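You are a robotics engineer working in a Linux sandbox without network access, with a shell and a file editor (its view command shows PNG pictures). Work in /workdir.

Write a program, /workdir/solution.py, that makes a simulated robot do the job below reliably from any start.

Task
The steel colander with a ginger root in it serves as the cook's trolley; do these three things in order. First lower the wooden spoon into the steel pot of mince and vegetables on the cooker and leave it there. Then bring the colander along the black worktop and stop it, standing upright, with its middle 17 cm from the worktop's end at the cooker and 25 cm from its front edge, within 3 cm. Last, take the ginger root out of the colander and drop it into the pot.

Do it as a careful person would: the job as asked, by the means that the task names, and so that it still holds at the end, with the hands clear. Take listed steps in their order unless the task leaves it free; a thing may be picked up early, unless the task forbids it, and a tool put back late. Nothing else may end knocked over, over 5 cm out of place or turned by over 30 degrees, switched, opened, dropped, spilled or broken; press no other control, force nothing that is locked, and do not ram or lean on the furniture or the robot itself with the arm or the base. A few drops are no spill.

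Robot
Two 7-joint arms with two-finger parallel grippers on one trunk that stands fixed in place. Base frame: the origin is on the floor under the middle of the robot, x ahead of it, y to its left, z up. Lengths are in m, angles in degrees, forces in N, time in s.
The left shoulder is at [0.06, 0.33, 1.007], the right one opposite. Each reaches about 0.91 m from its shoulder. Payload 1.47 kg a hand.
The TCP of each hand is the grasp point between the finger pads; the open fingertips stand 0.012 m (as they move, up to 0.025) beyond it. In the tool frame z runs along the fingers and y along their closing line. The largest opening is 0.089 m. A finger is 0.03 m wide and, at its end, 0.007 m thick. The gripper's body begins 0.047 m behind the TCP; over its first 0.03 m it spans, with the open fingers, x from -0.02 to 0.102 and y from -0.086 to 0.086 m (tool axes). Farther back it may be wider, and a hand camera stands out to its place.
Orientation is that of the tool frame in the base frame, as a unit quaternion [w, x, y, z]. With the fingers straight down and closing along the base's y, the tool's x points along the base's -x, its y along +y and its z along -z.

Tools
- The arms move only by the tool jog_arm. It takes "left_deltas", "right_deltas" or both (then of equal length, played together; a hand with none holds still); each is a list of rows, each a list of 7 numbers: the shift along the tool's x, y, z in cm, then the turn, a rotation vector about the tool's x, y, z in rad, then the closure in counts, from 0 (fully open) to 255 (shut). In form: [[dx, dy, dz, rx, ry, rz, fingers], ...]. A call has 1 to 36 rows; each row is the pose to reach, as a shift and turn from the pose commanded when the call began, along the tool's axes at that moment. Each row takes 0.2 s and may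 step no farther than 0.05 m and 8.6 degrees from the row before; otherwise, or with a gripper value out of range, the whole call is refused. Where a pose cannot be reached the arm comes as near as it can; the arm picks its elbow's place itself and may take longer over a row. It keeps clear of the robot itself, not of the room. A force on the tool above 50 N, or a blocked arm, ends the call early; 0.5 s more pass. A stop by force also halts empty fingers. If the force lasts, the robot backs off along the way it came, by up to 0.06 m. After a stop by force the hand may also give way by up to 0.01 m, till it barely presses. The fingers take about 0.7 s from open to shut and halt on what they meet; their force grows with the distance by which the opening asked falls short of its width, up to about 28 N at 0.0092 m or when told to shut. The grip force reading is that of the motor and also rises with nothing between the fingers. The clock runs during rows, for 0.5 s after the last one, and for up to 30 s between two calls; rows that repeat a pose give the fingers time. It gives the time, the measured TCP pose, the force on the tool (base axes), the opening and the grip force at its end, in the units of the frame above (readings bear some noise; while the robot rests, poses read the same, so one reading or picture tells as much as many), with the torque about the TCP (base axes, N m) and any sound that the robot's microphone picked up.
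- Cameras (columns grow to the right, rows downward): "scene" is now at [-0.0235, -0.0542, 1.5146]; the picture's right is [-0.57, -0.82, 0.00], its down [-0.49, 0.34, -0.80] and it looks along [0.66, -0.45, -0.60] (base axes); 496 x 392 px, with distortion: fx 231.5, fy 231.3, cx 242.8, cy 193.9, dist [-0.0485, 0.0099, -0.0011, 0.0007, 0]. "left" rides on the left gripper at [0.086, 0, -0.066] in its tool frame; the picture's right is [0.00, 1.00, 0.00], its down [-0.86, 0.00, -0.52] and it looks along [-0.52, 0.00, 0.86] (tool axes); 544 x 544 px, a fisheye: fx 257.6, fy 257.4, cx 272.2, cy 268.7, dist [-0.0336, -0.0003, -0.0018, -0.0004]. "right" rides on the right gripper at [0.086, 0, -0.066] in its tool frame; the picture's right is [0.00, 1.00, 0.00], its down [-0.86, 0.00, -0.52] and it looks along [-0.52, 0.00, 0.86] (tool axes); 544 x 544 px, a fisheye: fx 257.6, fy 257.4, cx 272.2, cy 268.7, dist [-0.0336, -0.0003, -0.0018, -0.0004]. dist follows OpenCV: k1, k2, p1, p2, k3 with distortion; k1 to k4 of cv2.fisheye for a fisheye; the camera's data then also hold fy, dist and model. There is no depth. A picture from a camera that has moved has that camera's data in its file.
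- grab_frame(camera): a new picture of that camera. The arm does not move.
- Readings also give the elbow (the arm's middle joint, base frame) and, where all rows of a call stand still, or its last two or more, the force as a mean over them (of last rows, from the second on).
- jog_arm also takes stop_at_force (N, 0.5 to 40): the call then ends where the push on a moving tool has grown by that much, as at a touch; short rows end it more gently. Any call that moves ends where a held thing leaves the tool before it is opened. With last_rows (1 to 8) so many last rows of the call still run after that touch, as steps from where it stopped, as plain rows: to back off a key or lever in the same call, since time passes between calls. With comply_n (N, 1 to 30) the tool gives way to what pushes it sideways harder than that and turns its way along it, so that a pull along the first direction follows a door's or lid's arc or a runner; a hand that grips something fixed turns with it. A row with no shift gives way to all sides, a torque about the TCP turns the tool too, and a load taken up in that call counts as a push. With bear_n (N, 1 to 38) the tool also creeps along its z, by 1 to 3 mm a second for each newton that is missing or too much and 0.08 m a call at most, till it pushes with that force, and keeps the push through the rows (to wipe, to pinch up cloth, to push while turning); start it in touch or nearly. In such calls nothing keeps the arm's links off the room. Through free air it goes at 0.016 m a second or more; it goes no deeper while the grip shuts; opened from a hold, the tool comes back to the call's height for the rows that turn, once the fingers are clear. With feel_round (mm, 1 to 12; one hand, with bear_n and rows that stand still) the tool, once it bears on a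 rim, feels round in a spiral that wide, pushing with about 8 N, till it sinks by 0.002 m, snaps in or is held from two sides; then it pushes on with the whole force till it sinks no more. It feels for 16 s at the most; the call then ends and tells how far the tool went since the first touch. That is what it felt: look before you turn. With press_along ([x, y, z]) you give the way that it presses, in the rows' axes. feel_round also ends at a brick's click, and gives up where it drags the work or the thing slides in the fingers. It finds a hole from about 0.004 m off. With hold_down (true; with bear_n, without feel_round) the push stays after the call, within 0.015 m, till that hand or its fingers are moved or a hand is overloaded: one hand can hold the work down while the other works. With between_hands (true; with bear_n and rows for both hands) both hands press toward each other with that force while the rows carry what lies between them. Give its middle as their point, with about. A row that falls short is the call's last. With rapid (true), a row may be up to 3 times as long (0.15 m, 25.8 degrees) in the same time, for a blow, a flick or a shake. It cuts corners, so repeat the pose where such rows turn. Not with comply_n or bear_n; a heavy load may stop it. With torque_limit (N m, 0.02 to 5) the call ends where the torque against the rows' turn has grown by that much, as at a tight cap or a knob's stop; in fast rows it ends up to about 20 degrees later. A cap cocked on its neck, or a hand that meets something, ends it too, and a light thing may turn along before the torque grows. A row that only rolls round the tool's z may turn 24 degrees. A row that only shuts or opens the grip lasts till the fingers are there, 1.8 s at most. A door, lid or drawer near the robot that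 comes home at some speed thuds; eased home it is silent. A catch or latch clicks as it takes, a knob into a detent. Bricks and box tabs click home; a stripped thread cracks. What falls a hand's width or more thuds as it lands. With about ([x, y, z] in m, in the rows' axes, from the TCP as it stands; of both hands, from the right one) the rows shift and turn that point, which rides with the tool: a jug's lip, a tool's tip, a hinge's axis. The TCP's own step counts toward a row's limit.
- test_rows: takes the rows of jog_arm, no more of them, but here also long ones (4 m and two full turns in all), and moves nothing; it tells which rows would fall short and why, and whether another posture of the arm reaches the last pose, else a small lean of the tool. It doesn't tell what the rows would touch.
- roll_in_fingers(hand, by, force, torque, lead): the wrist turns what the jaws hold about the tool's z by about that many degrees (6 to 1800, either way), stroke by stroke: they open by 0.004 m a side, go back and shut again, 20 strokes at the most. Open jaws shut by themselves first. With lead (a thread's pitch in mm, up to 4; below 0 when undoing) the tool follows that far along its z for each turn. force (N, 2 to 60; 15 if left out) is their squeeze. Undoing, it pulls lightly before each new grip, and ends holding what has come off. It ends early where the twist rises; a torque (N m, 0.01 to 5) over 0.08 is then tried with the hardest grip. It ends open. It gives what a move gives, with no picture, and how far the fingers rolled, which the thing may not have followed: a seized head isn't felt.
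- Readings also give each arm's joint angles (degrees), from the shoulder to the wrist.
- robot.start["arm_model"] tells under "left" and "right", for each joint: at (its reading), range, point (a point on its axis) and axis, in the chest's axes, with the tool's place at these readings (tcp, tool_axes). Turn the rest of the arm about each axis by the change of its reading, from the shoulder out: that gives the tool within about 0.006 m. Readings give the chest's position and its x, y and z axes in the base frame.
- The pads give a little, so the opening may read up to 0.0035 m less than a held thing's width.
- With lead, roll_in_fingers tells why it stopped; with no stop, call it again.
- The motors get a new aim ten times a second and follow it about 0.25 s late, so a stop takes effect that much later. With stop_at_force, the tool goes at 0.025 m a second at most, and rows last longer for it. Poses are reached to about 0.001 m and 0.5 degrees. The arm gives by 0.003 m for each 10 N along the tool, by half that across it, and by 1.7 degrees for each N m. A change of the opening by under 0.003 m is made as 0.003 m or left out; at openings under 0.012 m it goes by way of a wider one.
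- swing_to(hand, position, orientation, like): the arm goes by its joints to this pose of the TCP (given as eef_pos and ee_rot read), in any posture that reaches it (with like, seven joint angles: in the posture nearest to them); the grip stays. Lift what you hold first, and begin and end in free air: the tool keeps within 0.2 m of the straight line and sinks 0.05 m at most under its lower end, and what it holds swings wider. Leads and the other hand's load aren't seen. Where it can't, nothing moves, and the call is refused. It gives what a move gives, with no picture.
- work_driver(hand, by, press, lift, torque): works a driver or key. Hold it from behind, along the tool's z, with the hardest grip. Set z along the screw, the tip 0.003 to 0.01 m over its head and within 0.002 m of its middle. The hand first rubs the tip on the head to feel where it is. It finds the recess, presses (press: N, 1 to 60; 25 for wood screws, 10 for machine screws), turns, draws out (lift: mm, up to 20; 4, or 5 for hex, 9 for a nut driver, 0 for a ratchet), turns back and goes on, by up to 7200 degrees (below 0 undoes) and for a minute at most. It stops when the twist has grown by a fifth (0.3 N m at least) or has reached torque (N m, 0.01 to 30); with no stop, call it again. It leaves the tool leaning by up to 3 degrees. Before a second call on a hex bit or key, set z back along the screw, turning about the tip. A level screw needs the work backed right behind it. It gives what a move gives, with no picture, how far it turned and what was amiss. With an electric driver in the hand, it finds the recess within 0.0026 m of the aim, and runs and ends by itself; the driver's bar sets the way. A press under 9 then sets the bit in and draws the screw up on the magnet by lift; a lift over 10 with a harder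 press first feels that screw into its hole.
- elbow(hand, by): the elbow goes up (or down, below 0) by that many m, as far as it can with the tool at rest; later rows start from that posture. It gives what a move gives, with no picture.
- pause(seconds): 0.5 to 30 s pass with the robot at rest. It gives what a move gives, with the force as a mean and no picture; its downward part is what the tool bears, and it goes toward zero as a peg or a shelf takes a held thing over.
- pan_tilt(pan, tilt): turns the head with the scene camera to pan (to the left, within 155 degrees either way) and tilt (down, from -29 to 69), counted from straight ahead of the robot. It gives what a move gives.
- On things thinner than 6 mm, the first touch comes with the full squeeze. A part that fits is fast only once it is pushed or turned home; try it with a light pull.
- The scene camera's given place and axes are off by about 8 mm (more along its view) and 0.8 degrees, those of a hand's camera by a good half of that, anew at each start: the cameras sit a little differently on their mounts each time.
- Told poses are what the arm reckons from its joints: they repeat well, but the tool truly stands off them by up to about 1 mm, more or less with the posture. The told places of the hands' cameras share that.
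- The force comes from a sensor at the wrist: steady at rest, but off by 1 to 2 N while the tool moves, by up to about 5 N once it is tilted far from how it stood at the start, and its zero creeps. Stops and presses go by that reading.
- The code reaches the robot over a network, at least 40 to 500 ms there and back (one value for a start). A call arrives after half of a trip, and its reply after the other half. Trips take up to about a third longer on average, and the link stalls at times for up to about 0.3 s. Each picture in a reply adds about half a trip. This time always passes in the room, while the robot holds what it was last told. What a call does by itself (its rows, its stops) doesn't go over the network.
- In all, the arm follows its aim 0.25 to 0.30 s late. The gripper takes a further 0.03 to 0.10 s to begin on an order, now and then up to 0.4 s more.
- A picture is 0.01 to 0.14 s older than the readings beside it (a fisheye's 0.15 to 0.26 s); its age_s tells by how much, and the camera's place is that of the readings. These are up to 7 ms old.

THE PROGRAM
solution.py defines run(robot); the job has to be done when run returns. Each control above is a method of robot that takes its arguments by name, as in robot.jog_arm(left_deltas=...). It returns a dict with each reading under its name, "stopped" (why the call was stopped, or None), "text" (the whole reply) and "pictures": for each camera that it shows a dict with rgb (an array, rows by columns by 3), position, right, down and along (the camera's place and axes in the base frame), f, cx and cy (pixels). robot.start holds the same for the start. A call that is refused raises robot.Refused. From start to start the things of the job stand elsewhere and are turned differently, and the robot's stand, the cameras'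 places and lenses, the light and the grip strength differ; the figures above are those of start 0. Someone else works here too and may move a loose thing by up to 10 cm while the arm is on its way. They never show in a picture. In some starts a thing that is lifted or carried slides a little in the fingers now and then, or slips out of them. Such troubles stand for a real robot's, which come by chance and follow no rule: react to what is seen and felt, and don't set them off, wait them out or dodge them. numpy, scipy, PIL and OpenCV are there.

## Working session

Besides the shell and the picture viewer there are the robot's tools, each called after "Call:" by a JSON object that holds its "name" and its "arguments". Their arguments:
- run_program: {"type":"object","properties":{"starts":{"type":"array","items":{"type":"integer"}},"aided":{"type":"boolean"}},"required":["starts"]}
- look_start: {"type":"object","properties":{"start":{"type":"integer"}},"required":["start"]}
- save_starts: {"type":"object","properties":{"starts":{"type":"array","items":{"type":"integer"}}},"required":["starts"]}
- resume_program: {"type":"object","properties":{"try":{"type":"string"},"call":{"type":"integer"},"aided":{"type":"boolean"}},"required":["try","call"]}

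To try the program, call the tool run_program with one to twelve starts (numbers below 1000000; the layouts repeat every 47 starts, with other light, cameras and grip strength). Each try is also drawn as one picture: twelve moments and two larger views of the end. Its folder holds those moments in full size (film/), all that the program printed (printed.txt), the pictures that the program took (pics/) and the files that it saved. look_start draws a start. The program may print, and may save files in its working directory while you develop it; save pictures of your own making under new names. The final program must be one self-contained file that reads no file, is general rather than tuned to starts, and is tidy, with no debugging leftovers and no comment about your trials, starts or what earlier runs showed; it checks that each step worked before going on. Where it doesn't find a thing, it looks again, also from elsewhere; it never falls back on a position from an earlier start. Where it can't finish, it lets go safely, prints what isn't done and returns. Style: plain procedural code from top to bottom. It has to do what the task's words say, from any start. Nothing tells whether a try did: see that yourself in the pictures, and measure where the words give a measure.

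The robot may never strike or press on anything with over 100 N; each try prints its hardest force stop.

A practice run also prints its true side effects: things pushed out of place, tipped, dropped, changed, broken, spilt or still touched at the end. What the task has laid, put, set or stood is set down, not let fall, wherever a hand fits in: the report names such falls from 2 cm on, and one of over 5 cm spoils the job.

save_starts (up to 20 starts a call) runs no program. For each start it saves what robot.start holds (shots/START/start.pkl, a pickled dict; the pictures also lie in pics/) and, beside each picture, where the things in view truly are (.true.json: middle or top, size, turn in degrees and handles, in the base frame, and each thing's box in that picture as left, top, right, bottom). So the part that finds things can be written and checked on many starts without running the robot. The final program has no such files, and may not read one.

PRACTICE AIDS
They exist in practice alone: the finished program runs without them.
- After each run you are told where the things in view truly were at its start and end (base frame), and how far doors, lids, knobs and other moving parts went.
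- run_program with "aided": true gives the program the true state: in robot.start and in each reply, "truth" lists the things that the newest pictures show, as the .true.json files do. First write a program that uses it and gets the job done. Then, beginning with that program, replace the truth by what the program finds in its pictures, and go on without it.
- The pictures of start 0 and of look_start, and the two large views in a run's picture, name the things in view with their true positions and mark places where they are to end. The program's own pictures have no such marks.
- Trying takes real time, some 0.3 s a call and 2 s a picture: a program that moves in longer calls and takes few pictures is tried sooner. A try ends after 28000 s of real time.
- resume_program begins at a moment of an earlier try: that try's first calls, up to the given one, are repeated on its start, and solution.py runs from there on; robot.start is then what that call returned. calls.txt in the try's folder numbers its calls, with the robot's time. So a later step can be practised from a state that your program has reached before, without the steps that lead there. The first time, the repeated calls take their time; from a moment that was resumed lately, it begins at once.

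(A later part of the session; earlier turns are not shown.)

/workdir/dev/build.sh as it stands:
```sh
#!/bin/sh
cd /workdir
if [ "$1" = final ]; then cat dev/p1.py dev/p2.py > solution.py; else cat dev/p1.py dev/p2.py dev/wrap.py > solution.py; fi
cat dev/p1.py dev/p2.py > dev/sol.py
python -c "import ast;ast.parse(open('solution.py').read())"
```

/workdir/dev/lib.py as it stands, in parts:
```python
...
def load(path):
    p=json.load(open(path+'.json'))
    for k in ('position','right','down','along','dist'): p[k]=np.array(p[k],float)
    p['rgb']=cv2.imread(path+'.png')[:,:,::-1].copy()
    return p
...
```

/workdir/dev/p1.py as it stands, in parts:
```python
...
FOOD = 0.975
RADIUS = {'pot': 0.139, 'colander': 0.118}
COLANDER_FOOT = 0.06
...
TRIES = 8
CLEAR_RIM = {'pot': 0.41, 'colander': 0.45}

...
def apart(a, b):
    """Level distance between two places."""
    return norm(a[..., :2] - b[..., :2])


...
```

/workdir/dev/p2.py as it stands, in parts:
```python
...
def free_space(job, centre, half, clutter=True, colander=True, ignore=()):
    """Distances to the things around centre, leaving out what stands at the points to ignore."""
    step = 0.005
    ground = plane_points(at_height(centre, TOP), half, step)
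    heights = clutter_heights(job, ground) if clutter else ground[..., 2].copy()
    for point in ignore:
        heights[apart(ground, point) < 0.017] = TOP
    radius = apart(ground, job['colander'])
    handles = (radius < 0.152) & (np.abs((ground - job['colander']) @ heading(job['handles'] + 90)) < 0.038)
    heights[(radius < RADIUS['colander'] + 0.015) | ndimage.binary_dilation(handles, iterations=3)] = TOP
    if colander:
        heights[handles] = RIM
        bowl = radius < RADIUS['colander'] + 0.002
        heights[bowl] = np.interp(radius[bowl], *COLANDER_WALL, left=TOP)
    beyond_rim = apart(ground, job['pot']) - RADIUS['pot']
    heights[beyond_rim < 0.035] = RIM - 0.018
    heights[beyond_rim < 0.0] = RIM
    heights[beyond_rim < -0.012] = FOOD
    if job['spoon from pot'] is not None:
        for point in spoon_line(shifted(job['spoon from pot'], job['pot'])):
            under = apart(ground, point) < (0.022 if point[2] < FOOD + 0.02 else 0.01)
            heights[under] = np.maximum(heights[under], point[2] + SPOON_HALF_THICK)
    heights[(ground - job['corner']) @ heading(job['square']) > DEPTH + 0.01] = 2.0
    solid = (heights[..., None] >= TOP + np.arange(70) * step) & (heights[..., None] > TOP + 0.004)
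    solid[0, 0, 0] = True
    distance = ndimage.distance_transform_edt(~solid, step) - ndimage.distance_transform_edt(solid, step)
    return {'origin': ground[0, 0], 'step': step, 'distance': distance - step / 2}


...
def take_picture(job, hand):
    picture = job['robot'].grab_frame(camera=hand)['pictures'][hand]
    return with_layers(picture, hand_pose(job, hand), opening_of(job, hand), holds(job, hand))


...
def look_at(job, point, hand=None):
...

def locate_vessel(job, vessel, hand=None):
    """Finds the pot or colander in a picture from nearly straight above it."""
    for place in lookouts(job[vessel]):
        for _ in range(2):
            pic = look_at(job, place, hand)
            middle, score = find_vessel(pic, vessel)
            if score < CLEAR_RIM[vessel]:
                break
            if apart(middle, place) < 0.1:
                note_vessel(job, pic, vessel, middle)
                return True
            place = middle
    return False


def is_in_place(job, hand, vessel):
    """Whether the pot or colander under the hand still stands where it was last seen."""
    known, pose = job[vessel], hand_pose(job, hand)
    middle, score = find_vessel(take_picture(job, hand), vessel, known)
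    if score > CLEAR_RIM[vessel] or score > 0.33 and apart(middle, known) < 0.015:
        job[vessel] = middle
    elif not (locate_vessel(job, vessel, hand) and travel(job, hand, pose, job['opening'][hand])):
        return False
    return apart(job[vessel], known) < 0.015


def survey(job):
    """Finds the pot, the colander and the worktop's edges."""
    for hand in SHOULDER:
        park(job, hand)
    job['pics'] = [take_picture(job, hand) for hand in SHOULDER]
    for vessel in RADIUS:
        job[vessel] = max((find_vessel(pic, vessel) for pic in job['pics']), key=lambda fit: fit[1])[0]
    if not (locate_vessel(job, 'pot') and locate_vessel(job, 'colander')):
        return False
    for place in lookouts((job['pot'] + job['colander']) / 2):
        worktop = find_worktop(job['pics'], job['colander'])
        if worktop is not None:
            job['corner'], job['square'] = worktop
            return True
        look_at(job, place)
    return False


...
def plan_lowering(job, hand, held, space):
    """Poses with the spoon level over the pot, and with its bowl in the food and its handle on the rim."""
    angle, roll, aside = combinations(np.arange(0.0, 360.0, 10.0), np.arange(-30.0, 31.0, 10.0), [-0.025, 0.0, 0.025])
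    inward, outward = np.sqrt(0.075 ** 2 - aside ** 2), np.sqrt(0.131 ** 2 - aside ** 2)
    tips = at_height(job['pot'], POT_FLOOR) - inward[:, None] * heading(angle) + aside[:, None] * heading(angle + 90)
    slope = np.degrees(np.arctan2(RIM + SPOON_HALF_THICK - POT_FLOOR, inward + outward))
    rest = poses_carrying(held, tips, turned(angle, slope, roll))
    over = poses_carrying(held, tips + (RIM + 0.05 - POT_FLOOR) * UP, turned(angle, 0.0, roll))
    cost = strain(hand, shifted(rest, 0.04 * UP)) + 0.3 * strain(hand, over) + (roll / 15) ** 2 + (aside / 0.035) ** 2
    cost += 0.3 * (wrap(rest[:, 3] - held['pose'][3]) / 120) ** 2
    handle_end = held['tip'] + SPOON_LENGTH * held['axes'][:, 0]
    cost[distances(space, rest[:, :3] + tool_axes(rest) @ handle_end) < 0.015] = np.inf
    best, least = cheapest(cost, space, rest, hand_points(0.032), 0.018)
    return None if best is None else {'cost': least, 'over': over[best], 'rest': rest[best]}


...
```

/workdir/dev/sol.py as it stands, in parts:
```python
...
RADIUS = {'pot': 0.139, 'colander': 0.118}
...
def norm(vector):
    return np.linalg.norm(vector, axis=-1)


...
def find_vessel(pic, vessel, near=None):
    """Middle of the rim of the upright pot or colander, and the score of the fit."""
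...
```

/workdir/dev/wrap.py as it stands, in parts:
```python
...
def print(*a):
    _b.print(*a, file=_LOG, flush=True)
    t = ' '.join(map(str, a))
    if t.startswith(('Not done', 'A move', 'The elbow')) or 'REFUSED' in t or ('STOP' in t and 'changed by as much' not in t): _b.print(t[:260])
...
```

View /workdir/dev/v.png

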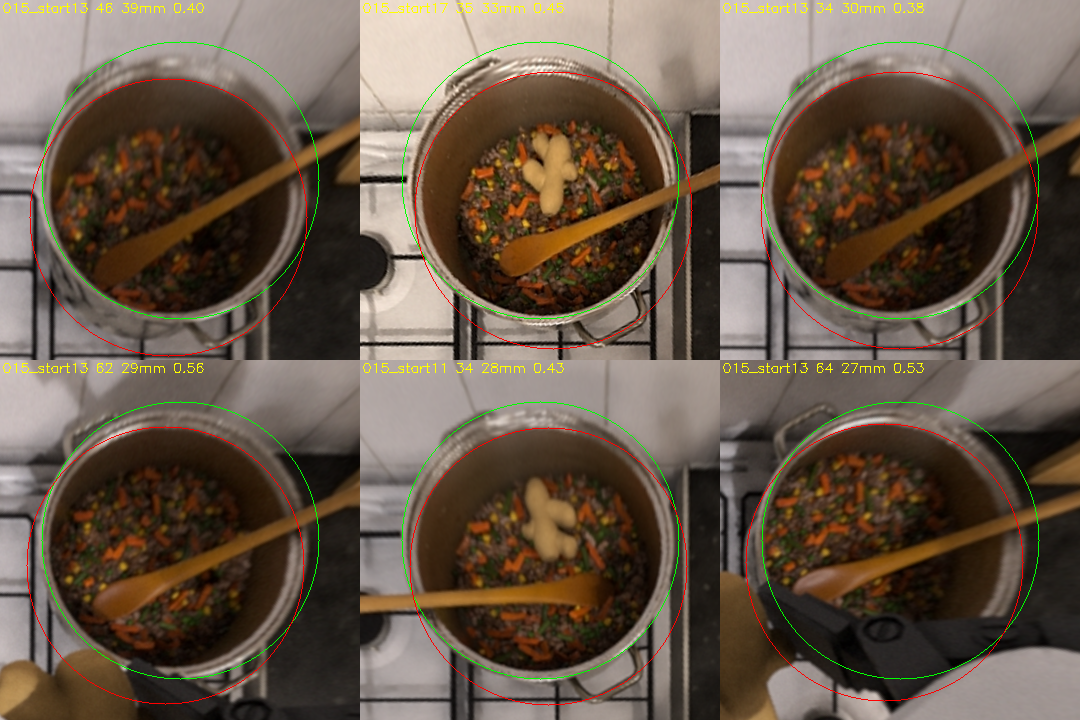

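```bash
cd /workdir/dev; cat > t14.py <<'EOF'
import pickle,sys
import sol as S
from sol import *
D=pickle.load(open('/tmp/pots.pkl','rb'))[::2]
D=[(c,{k:(v.astype(np.float32) if getattr(v,'ndim',0)==2 else v) for k,v in p.items()}) for r,i,c,p in D]
for R in (0.127,0.13,0.133,0.136,0.139):
    S.RADIUS['pot']=R; E=[]
    for c,p in D:
        m,sc=find_vessel(p,'pot',c+[.03,-.02,0])
        E.append((*(m-c)[:2]*1000,sc) if m is not None else (0,0,0))
    E=np.array(E); print(R,np.round(np.percentile(norm(E[:,:2]),[50,75,90,100])),np.round(E[:,:2].mean(0),1),np.round(np.percentile(E[:,2],[0,5,10,50]),2),flush=True)
EOF
python t14.py
```

```text
0.127 [ 9. 15. 19. 25.] [-2.8 -3.2] [0.   0.39 0.53 0.62]
0.13 [ 8. 12. 17. 24.] [-2.5 -2.8] [0.   0.39 0.49 0.62]
0.133 [ 6. 10. 14. 25.] [-1.9 -2. ] [0.   0.39 0.48 0.61]
0.136 [ 6.  9. 13. 27.] [-1.  -1.6] [0.   0.38 0.44 0.59]
0.139 [ 7. 11. 18. 39.] [-2.8 -1.3] [0.   0.35 0.41 0.54]
```

```bash
cd /workdir/dev; python - <<'EOF'
s=open('p1.py').read()
s=s.replace("RADIUS = {'pot': 0.139,","RADIUS = {'pot': 0.134,").replace("CLEAR_RIM = {'pot': 0.41, 'colander': 0.45}","CLEAR_RIM = {'pot': 0.42, 'colander': 0.5}")
open('p1.py','w').write(s)
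s=open('p2.py').read()
s=s.replace("beyond_rim < 0.035]","beyond_rim < 0.04]").replace("beyond_rim < 0.0]","beyond_rim < 0.005]").replace("beyond_rim < -0.012]","beyond_rim < -0.009]")
s=s.replace("np.sqrt(0.131 ** 2 - aside ** 2)","np.sqrt(0.129 ** 2 - aside ** 2)")
a=s.index("def is_in_place("); b=s.index("def survey(")
s=s[:a]+'''def is_in_place(job, hand, vessel):
    """Whether the pot or colander under the hand is seen where it was last; its place is noted anew."""
    middle, score = find_vessel(take_picture(job, hand), vessel, job[vessel])
    in_place = score > 0.33 and apart(middle, job[vessel]) < 0.015
    if in_place or score > 0.42:
        job[vessel] = middle
    return in_place


'''+s[b:]
s=s.replace("def locate_vessel(job, vessel, hand=None):","def locate_vessel(job, vessel):").replace("            pic = look_at(job, place, hand)\n            middle, score = find_vessel(pic, vessel)","            pic = look_at(job, place)\n            middle, score = find_vessel(pic, vessel)")
open('p2.py','w').write(s)
EOF
sh build.sh; cp p1.py p1_v2.py; cp p2.py p2_v2.py
```

```text
(no output)
```

Call:
{"name": "run_program", "arguments": {"starts": [7,20,21,22,23,24,25,26], "aided": true}}

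```text
start 7: the program ran to its end; ended at 768 s after 299 calls; force stops 0; side effects: none; picture: runs/016_start7/film.png
truly, at the start (base frame, m): wooden spoon middle [0.435, -0.314, 0.926], turned -21.0 degrees; steel pot middle [0.754, -0.063, 0.991], turned -150.0 degrees; colander middle [0.38, -0.58, 0.982], turned -90.0 degrees; black worktop top [0.59, -1.06, 0.92], turned -90.0 degrees; ginger root middle [0.47, -0.58, 0.934], turned -90.0 degrees; medium burner cap middle [0.492, -0.069, 0.919], turned -90.0 degrees; jar lid middle [0.555, -0.625, 1.02], turned -130.0 degrees; garlic paste jar middle [0.555, -0.625, 0.971], turned -130.0 degrees; lid middle [0.555, -0.78, 1.187], turned -120.0 degrees; back right burner knob middle [0.323, -0.095, 0.828], turned to 0.0 degrees (shut 0.0, open 170.0); pan support middle [0.615, -0.072, 0.918], turned -90.0 degrees; front right burner knob middle [0.323, -0.17, 0.828], turned to 0.0 degrees (shut 0.0, open 170.0)
truly, at the end (base frame, m): wooden spoon middle [0.694, -0.016, 1.026], turned -62.0 degrees; steel pot middle [0.754, -0.063, 0.991], turned -150.0 degrees; colander middle [0.477, -0.415, 0.982], turned -90.0 degrees; black worktop top [0.59, -1.06, 0.92], turned -90.0 degrees; ginger root middle [0.466, -0.415, 0.956], turned -93.0 degrees; jar lid middle [0.555, -0.625, 1.02], turned -130.0 degrees; small burner cap middle [0.492, 0.217, 0.919], turned -90.0 degrees
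truly, parts that move: back right burner knob turns from 0 (shut) to 170 (open) degrees: 0 at the start, 0 to 0 on the way, 0 at the end; front right burner knob turns from 0 (shut) to 170 (open) degrees: 0 at the start, 0 to 0 on the way, 0 at the end; top drawer slides from 0 (shut) to 475 (open) mm: 0 at the start, 0 to 0 on the way, 0 at the end; second drawer slides from 0 (shut) to 475 (open) mm: 0 at the start, 0 to 0 on the way, 0 at the end; socket switch turns from -7 (shut) to 7 (open) degrees: -7 at the start, -7 to -7 on the way, -7 at the end; third drawer slides from 0 (shut) to 475 (open) mm: 0 at the start, 0 to 0 on the way, 0 at the end; second socket switch turns from -7 (shut) to 7 (open) degrees: 7 at the start, 7 to 7 on the way, 7 at the end
Not done: dropping the ginger into the pot
Not done: seeing the spoon and the colander still in their places

start 20: the program ran to its end; ended at 742 s after 299 calls; force stops 0; side effects: none; picture: runs/016_start20/film.png
truly, at the start (base frame, m): wooden spoon middle [0.383, -0.346, 0.926], turned 168.0 degrees; steel pot middle [0.754, -0.113, 0.991], turned -150.0 degrees; colander middle [0.38, -0.63, 0.982], turned -90.0 degrees; black worktop top [0.59, -1.11, 0.92], turned -90.0 degrees; ginger root middle [0.47, -0.63, 0.934], turned -90.0 degrees; medium burner cap middle [0.492, -0.119, 0.919], turned -90.0 degrees; small burner cap middle [0.492, 0.167, 0.919], turned -90.0 degrees; oven temperature knob middle [0.323, 0.068, 0.828], turned to 0.0 degrees (shut 0.0, open 270.0); back right burner knob middle [0.323, -0.145, 0.828], turned to 0.0 degrees (shut 0.0, open 170.0); pan support middle [0.614, -0.122, 0.918], turned -90.0 degrees
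truly, at the end (base frame, m): wooden spoon middle [0.758, -0.177, 1.024], turned 112.0 degrees; steel pot middle [0.754, -0.113, 0.991], turned -150.0 degrees; colander middle [0.48, -0.471, 0.982], turned -74.0 degrees; black worktop top [0.59, -1.11, 0.92], turned -90.0 degrees; ginger root middle [0.465, -0.465, 0.956], turned -106.0 degrees
truly, parts that move: oven temperature knob turns from 0 (shut) to 270 (open) degrees: 0 at the start, 0 to 0 on the way, 0 at the end; back right burner knob turns from 0 (shut) to 170 (open) degrees: 0 at the start, 0 to 0 on the way, 0 at the end; back left burner knob turns from 0 (shut) to 170 (open) degrees: 0 at the start, 0 to 0 on the way, 0 at the end; front right burner knob turns from 0 (shut) to 170 (open) degrees: 0 at the start, 0 to 0 on the way, 0 at the end; top drawer slides from 0 (shut) to 475 (open) mm: 0 at the start, 0 to 0 on the way, 0 at the end; second drawer slides from 0 (shut) to 475 (open) mm: 0 at the start, 0 to 0 on the way, 0 at the end; third drawer slides from 0 (shut) to 475 (open) mm: 0 at the start, 0 to 0 on the way, 0 at the end
Not done: dropping the ginger into the pot
Not done: seeing the spoon and the colander still in their places

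start 21: the program ran to its end; ended at 296 s after 127 calls; force stops 0; side effects: none; picture: runs/016_start21/film.png
truly, at the start (base frame, m): wooden spoon middle [0.361, -0.407, 0.926], turned -178.0 degrees; steel pot middle [0.704, -0.113, 0.991], turned -150.0 degrees; colander middle [0.33, -0.63, 0.982], turned -90.0 degrees; ginger root middle [0.42, -0.63, 0.934], turned -90.0 degrees; medium burner cap middle [0.442, -0.119, 0.919], turned -90.0 degrees; pan support middle [0.565, -0.122, 0.918], turned -90.0 degrees; small burner cap middle [0.442, 0.167, 0.919], turned -90.0 degrees; back right burner knob middle [0.273, -0.145, 0.828], turned to 0.0 degrees (shut 0.0, open 170.0); oven temperature knob middle [0.273, 0.068, 0.828], turned to 0.0 degrees (shut 0.0, open 270.0); front right burner knob middle [0.273, -0.22, 0.828], turned to 0.0 degrees (shut 0.0, open 170.0); jar lid middle [0.505, -0.675, 1.02], turned -130.0 degrees
truly, at the end (base frame, m): wooden spoon middle [0.709, -0.181, 1.028], turned 92.0 degrees; steel pot middle [0.704, -0.113, 0.991], turned -150.0 degrees; colander middle [0.441, -0.456, 0.982], turned -90.0 degrees; ginger root middle [0.653, -0.1, 0.985], turned 122.0 degrees; jar lid middle [0.505, -0.675, 1.02], turned -130.0 degrees; small burner cap middle [0.442, 0.167, 0.919], turned -90.0 degrees
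truly, parts that move: back right burner knob turns from 0 (shut) to 170 (open) degrees: 0 at the start, 0 to 0 on the way, 0 at the end; oven temperature knob turns from 0 (shut) to 270 (open) degrees: 0 at the start, 0 to 0 on the way, 0 at the end; front right burner knob turns from 0 (shut) to 170 (open) degrees: 0 at the start, 0 to 0 on the way, 0 at the end; top drawer slides from 0 (shut) to 475 (open) mm: 0 at the start, 0 to 0 on the way, 0 at the end; second drawer slides from 0 (shut) to 475 (open) mm: 0 at the start, 0 to 0 on the way, 0 at the end; socket switch turns from -7 (shut) to 7 (open) degrees: -7 at the start, -7 to -7 on the way, -7 at the end; second socket switch turns from -7 (shut) to 7 (open) degrees: 7 at the start, 7 to 7 on the way, 7 at the end; cooker switch turns from -9 (shut) to 9 (open) degrees: 9 at the start, 9 to 9 on the way, 9 at the end

start 22: the program ran to its end; ended at 709 s after 312 calls; force stops 0; side effects: none; picture: runs/016_start22/film.png
truly, at the start (base frame, m): wooden spoon middle [0.589, -0.351, 0.926], turned -11.0 degrees; steel pot middle [0.754, -0.113, 0.991], turned -150.0 degrees; colander middle [0.38, -0.63, 0.982], turned -90.0 degrees; ginger root middle [0.47, -0.63, 0.934], turned -90.0 degrees; medium burner cap middle [0.492, -0.119, 0.919], turned -90.0 degrees; back right burner knob middle [0.323, -0.145, 0.828], turned to 0.0 degrees (shut 0.0, open 170.0); small burner cap middle [0.492, 0.167, 0.919], turned -90.0 degrees; oven temperature knob middle [0.323, 0.068, 0.828], turned to 0.0 degrees (shut 0.0, open 270.0); pan support middle [0.614, -0.122, 0.918], turned -90.0 degrees; front right burner knob middle [0.323, -0.22, 0.828], turned to 0.0 degrees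 (shut 0.0, open 170.0)
truly, at the end (base frame, m): wooden spoon middle [0.703, -0.065, 1.024], turned -65.0 degrees; steel pot middle [0.754, -0.113, 0.991], turned -150.0 degrees; colander middle [0.482, -0.46, 0.982], turned -87.0 degrees; black worktop top [0.59, -1.11, 0.92], turned -90.0 degrees; ginger root middle [0.477, -0.454, 0.956], turned -177.0 degrees
truly, parts that move: back right burner knob turns from 0 (shut) to 170 (open) degrees: 0 at the start, 0 to 0 on the way, 0 at the end; oven temperature knob turns from 0 (shut) to 270 (open) degrees: 0 at the start, 0 to 0 on the way, 0 at the end; front right burner knob turns from 0 (shut) to 170 (open) degrees: 0 at the start, 0 to 0 on the way, 0 at the end; back left burner knob turns from 0 (shut) to 170 (open) degrees: 0 at the start, 0 to 0 on the way, 0 at the end; top drawer slides from 0 (shut) to 475 (open) mm: 0 at the start, 0 to 0 on the way, 0 at the end; second drawer slides from 0 (shut) to 475 (open) mm: 0 at the start, 0 to 0 on the way, 0 at the end
Not done: dropping the ginger into the pot
Not done: seeing the spoon and the colander still in their places

start 23: the program ran to its end; ended at 306 s after 124 calls; force stops 0; side effects: none; picture: runs/016_start23/film.png
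truly, at the start (base frame, m): wooden spoon middle [0.302, -0.446, 0.926], turned -164.0 degrees; steel pot middle [0.704, -0.163, 0.991], turned -150.0 degrees; colander middle [0.33, -0.68, 0.982], turned -90.0 degrees; ginger root middle [0.42, -0.68, 0.934], turned -90.0 degrees; small burner cap middle [0.442, 0.117, 0.919], turned -90.0 degrees; medium burner cap middle [0.442, -0.169, 0.919], turned -90.0 degrees; oven temperature knob middle [0.273, 0.018, 0.828], turned to 0.0 degrees (shut 0.0, open 270.0); pan support middle [0.565, 0.115, 0.918], turned -90.0 degrees; pan support middle [0.564, -0.172, 0.918], turned -90.0 degrees; back left burner knob middle [0.273, 0.14, 0.828], turned to 0.0 degrees (shut 0.0, open 170.0)
truly, at the end (base frame, m): wooden spoon middle [0.66, -0.108, 1.024], turned -72.0 degrees; steel pot middle [0.704, -0.163, 0.991], turned -150.0 degrees; colander middle [0.439, -0.511, 0.982], turned -80.0 degrees; ginger root middle [0.761, -0.135, 0.99], turned -143.0 degrees; medium burner cap middle [0.442, -0.169, 0.919], turned -90.0 degrees
truly, parts that move: oven temperature knob turns from 0 (shut) to 270 (open) degrees: 0 at the start, 0 to 0 on the way, 0 at the end; back left burner knob turns from 0 (shut) to 170 (open) degrees: 0 at the start, 0 to 0 on the way, 0 at the end; front left burner knob turns from 0 (shut) to 170 (open) degrees: 0 at the start, 0 to 0 on the way, 0 at the end; front right burner knob turns from 0 (shut) to 170 (open) degrees: 0 at the start, 0 to 0 on the way, 0 at the end; back right burner knob turns from 0 (shut) to 170 (open) degrees: 0 at the start, 0 to 0 on the way, 0 at the end; top drawer slides from 0 (shut) to 475 (open) mm: 0 at the start, 0 to 0 on the way, 0 at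 the end; second drawer slides from 0 (shut) to 475 (open) mm: 0 at the start, 0 to 0 on the way, 0 at the end; socket switch turns from -7 (shut) to 7 (open) degrees: -7 at the start, -7 to -7 on the way, -7 at the end

start 24: the program ran to its end; ended at 583 s after 240 calls; force stops 0; side effects: none; picture: runs/016_start24/film.png
truly, at the start (base frame, m): wooden spoon middle [0.317, -0.362, 0.926], turned 16.0 degrees; steel pot middle [0.704, -0.113, 0.991], turned -150.0 degrees; colander middle [0.33, -0.63, 0.982], turned -90.0 degrees; black worktop top [0.54, -1.11, 0.92], turned -90.0 degrees; ginger root middle [0.42, -0.63, 0.934], turned -90.0 degrees; medium burner cap middle [0.442, -0.119, 0.919], turned -90.0 degrees; small burner cap middle [0.442, 0.167, 0.919], turned -90.0 degrees; pan support middle [0.565, -0.122, 0.918], turned -90.0 degrees; oven temperature knob middle [0.273, 0.068, 0.828], turned to 0.0 degrees (shut 0.0, open 270.0); back right burner knob middle [0.273, -0.145, 0.828], turned to 0.0 degrees (shut 0.0, open 170.0); pan support middle [0.564, 0.166, 0.918], turned -90.0 degrees
truly, at the end (base frame, m): wooden spoon middle [0.705, -0.186, 1.027], turned 111.0 degrees; steel pot middle [0.704, -0.113, 0.991], turned -150.0 degrees; colander middle [0.439, -0.466, 0.982], turned -90.0 degrees; black worktop top [0.54, -1.11, 0.92], turned -90.0 degrees; ginger root middle [0.754, -0.065, 0.987], turned -161.0 degrees; jar lid middle [0.505, -0.675, 1.02], turned -130.0 degrees; small burner cap middle [0.442, 0.167, 0.919], turned -90.0 degrees
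truly, parts that move: oven temperature knob turns from 0 (shut) to 270 (open) degrees: 0 at the start, 0 to 0 on the way, 0 at the end; back right burner knob turns from 0 (shut) to 170 (open) degrees: 0 at the start, 0 to 0 on the way, 0 at the end; back left burner knob turns from 0 (shut) to 170 (open) degrees: 0 at the start, 0 to 0 on the way, 0 at the end; front right burner knob turns from 0 (shut) to 170 (open) degrees: 0 at the start, 0 to 0 on the way, 0 at the end; top drawer slides from 0 (shut) to 475 (open) mm: 0 at the start, 0 to 0 on the way, 0 at the end; second drawer slides from 0 (shut) to 475 (open) mm: 0 at the start, 0 to 0 on the way, 0 at the end

start 25: the program ran to its end; ended at 330 s after 150 calls; force stops 0; side effects: none; picture: runs/016_start25/film.png
truly, at the start (base frame, m): wooden spoon middle [0.396, -0.342, 0.926], turned -179.0 degrees; steel pot middle [0.704, -0.113, 0.991], turned -150.0 degrees; colander middle [0.33, -0.63, 0.982], turned -90.0 degrees; ginger root middle [0.42, -0.63, 0.934], turned -90.0 degrees; medium burner cap middle [0.442, -0.119, 0.919], turned -90.0 degrees; small burner cap middle [0.442, 0.167, 0.919], turned -90.0 degrees; pan support middle [0.565, -0.122, 0.918], turned -90.0 degrees
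truly, at the end (base frame, m): wooden spoon middle [0.708, -0.192, 1.031], turned 110.0 degrees; steel pot middle [0.704, -0.113, 0.991], turned -150.0 degrees; colander middle [0.43, -0.463, 0.982], turned -84.0 degrees; ginger root middle [0.413, -0.442, 0.956], turned -143.0 degrees; jar lid middle [0.505, -0.675, 1.02], turned -130.0 degrees; small burner cap middle [0.442, 0.167, 0.919], turned -90.0 degrees
truly, parts that move: front right burner knob turns from 0 (shut) to 170 (open) degrees: 0 at the start, 0 to 0 on the way, 0 at the end; back right burner knob turns from 0 (shut) to 170 (open) degrees: 0 at the start, 0 to 0 on the way, 0 at the end; second drawer slides from 0 (shut) to 475 (open) mm: 0 at the start, 0 to 0 on the way, 0 at the end; oven temperature knob turns from 0 (shut) to 270 (open) degrees: 0 at the start, 0 to 0 on the way, 0 at the end; socket switch turns from -7 (shut) to 7 (open) degrees: -7 at the start, -7 to -7 on the way, -7 at the end; third drawer slides from 0 (shut) to 475 (open) mm: 0 at the start, 0 to 0 on the way, 0 at the end; second socket switch turns from -7 (shut) to 7 (open) degrees: 7 at the start, 7 to 7 on the way, 7 at the end
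#26 t63 rise<lift_spoon<spoon_into_pot r [0.384, -0.341, 1.124] [1, 6, 0] J[1, -34, -2, 123, -1, 85, -2] el1.28 F[-0.2, 0.2, -0.2] w0.0000 STOP stopped in row 8 (right hand): the held thing left the tool; the commanded pose is now the measured one
#43 t98 rise<lift_spoon<spoon_into_pot r [0.392, -0.34, 1.098] [1, 6, 0] J[2, -33, -3, 127, -1, 80, -2] el1.28 F[-0.3, -0.1, 0.2] w0.0000 STOP stopped in row 7 (right hand): the held thing left the tool; the commanded pose is now the measured one
#137 t311 rise<take_ginger<move_ginger r [0.43, -0.456, 1.14] [60, 18, 0] J[27, -26, -43, 109, 0, 86, -73] el1.29 F[-0.6, 0.3, -0.2] w0.0048 STOP stopped in row 8 (right hand): the held thing left the tool; the commanded pose is now the measured one
Not done: dropping the ginger into the pot
Not done: seeing the spoon and the colander still in their places

start 26: the program ran to its end; ended at 507 s after 218 calls; force stops 0; side effects: none; picture: runs/016_start26/film.png
truly, at the start (base frame, m): wooden spoon middle [0.494, -0.374, 0.926], turned 19.0 degrees; steel pot middle [0.704, -0.113, 0.991], turned -150.0 degrees; colander middle [0.33, -0.63, 0.982], turned -90.0 degrees; ginger root middle [0.42, -0.63, 0.934], turned -90.0 degrees; medium burner cap middle [0.442, -0.119, 0.919], turned -90.0 degrees; small burner cap middle [0.442, 0.167, 0.919], turned -90.0 degrees; pan support middle [0.564, -0.122, 0.918], turned -90.0 degrees; oven temperature knob middle [0.273, 0.068, 0.828], turned to 0.0 degrees (shut 0.0, open 270.0); back right burner knob middle [0.273, -0.145, 0.828], turned to 0.0 degrees (shut 0.0, open 170.0); pan support middle [0.565, 0.165, 0.918], turned -90.0 degrees; jar lid middle [0.505, -0.675, 1.02], turned -130.0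 degrees
truly, at the end (base frame, m): wooden spoon middle [0.667, -0.069, 1.028], turned -53.0 degrees; steel pot middle [0.704, -0.113, 0.991], turned -150.0 degrees; colander middle [0.436, -0.465, 0.982], turned -91.0 degrees; ginger root middle [0.666, -0.161, 0.985], turned -159.0 degrees; jar lid middle [0.505, -0.675, 1.02], turned -130.0 degrees; small burner cap middle [0.442, 0.167, 0.919], turned -90.0 degrees
truly, parts that move: oven temperature knob turns from 0 (shut) to 270 (open) degrees: 0 at the start, 0 to 0 on the way, 0 at the end; back right burner knob turns from 0 (shut) to 170 (open) degrees: 0 at the start, 0 to 0 on the way, 0 at the end; front right burner knob turns from 0 (shut) to 170 (open) degrees: 0 at the start, 0 to 0 on the way, 0 at the end; top drawer slides from 0 (shut) to 475 (open) mm: 0 at the start, 0 to 0 on the way, 0 at the end; second drawer slides from 0 (shut) to 475 (open) mm: 0 at the start, 0 to 0 on the way, 0 at the end; socket switch turns from -7 (shut) to 7 (open) degrees: -7 at the start, -7 to -7 on the way, -7 at the end; second socket switch turns from -7 (shut) to 7 (open) degrees: 7 at the start, 7 to 7 on the way, 7 at the end; cooker switch turns from -9 (shut) to 9 (open) degrees: 9 at the start, 9 to 9 on the way, 9 at the end
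```

```bash
cd /workdir; for s in 7 20 22 24 26; do echo == $s; grep -A3 "pose_in_pot" runs/016_start$s/log.txt | grep -v "^--" | sed -E 's/ J\[[^]]*\]//' | cut -c1-130 | head -0; grep  "pose_in_pot\|is_in_place\|find_vessel pot near\|^Done" runs/016_start$s/log.txt | sed -n '/bringing/,$p' | grep -A2 pose_in_pot | cut -c1-100 | head -7; done; echo; sed -n '/#137/,$p' runs/016_start25/log.txt | sed -E 's/ J\[[^]]*\]//' | cut -c1-150 | grep -v "find_vessel\|PIC" | head -30
```

```text
== 7
  > pose_in_pot [0.782, -0.037, 1.038, 20.763, 45.0, 0.0] (0.5s)
#105 PIC 30 right is_in_place<move_ginger<ginger_into_pot
  > is_in_place False (0.4s)
  > pose_in_pot [0.782, -0.037, 1.038, 20.763, 45.0, 0.0] (0.6s)
#107 PIC 31 right is_in_place<move_ginger<ginger_into_pot
  > is_in_place False (0.3s)
  > pose_in_pot [0.782, -0.037, 1.038, 20.763, 45.0, 0.0] (0.5s)
== 20
  > pose_in_pot [0.798, -0.096, 1.04, 36.551, 45.0, 0.0] (0.6s)
#105 PIC 30 right is_in_place<move_ginger<ginger_into_pot
  > find_vessel pot near 32mm ([0.785, -0.107, 1.045], 0.284)
--
  > pose_in_pot [0.798, -0.096, 1.04, 36.551, 45.0, 0.0] (0.6s)
#107 PIC 31 right is_in_place<move_ginger<ginger_into_pot
  > find_vessel pot near 33mm ([0.785, -0.106, 1.045], 0.299)
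== 22
  > pose_in_pot [0.797, -0.086, 1.038, 17.194, 45.0, 0.0] (0.5s)
#124 PIC 35 right is_in_place<move_ginger<ginger_into_pot
  > is_in_place False (0.3s)
  > pose_in_pot [0.797, -0.086, 1.038, 17.194, 45.0, 0.0] (0.6s)
#126 PIC 36 right is_in_place<move_ginger<ginger_into_pot
  > is_in_place False (0.3s)
  > pose_in_pot [0.797, -0.086, 1.038, 17.194, 45.0, 0.0] (0.5s)
== 24
  > pose_in_pot [0.76, -0.112, 1.021, 18.659, 36.0, 0.0] (0.5s)
#125 PIC 37 right is_in_place<move_ginger<ginger_into_pot
  > find_vessel pot near 29mm ([0.732, -0.118, 1.045], 0.381)
--
  > pose_in_pot [0.76, -0.112, 1.021, 18.659, 36.0, 0.0] (0.6s)
#127 PIC 38 right is_in_place<move_ginger<ginger_into_pot
  > find_vessel pot near 27mm ([0.73, -0.118, 1.045], 0.395)
== 26
  > pose_in_pot [0.655, -0.161, 1.043, 38.695, 18.0, 0.0] (0.6s)
#204 PIC 55 right is_in_place<move_ginger<ginger_into_pot
  > find_vessel pot near 1mm ([0.7, -0.113, 1.045], 0.654)

#137 t311 rise<take_ginger<move_ginger r [0.43, -0.456, 1.14] [60, 18, 0] el1.29 F[-0.6, 0.3, -0.2] w0.0048 STOP stopped in row 8 (right hand): the he
     TRUE ginger root [0.413, -0.442, 0.956] -143.0 0 [0.942, 0.97]
#138 t312 raise_elbow<take_ginger<move_ginger r [0.43, -0.456, 1.14] [60, 18, 0] el1.30 F[-0.4, -0.4, -0.2] w0.0000 
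#139 t314 set_fingers<let_go<take_ginger r [0.43, -0.456, 1.14] [60, 18, 0] el1.30 F[-0.7, -0.7, -0.4] w0.0888 
#140 t315 rise<let_go<take_ginger r [0.43, -0.456, 1.16] [60, 18, 0] el1.30 F[-0.4, -0.5, 0.0] w0.0888 
#141 t317 rise<travel<look_at r [0.431, -0.456, 1.245] [60, 18, 0] el1.30 F[-0.4, -0.4, -0.2] w0.0888 
#142 t320 travel<look_at<locate_vessel r [0.352, -0.437, 1.244] [-20, 31, 0] el1.24 F[0.0, -0.4, 0.3] w0.0888 
  > find_handles 96.000 (0.0s)
  > spot_ginger arr(1681, 3) mean [0.408, -0.444, 0.954] (0.0s)
  > off_goal 0.003 (0.0s)
  > plan_ginger None (0.2s)
  > find_handles 96.000 (0.0s)
  > spot_ginger arr(1682, 3) mean [0.408, -0.444, 0.954] (0.0s)
  > off_goal 0.002 (0.0s)
  > plan_ginger None (0.2s)
  > find_handles 96.000 (0.0s)
  > spot_ginger arr(1690, 3) mean [0.409, -0.444, 0.954] (0.0s)
  > off_goal 0.002 (0.0s)
  > plan_ginger None (0.2s)
  > find_handles 96.000 (0.0s)
  > spot_ginger arr(1682, 3) mean [0.409, -0.444, 0.954] (0.0s)
  > off_goal 0.002 (0.0s)
  > plan_ginger None (0.2s)
  > find_handles 96.000 (0.0s)
  > spot_ginger arr(1689, 3) mean [0.409, -0.444, 0.954] (0.0s)
  > off_goal 0.002 (0.0s)
  > plan_ginger None (0.2s)
  > find_handles 96.000 (0.0s)
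  > spot_ginger arr(1686, 3) mean [0.408, -0.444, 0.954] (0.0s)
  > off_goal 0.002 (0.0s)
```

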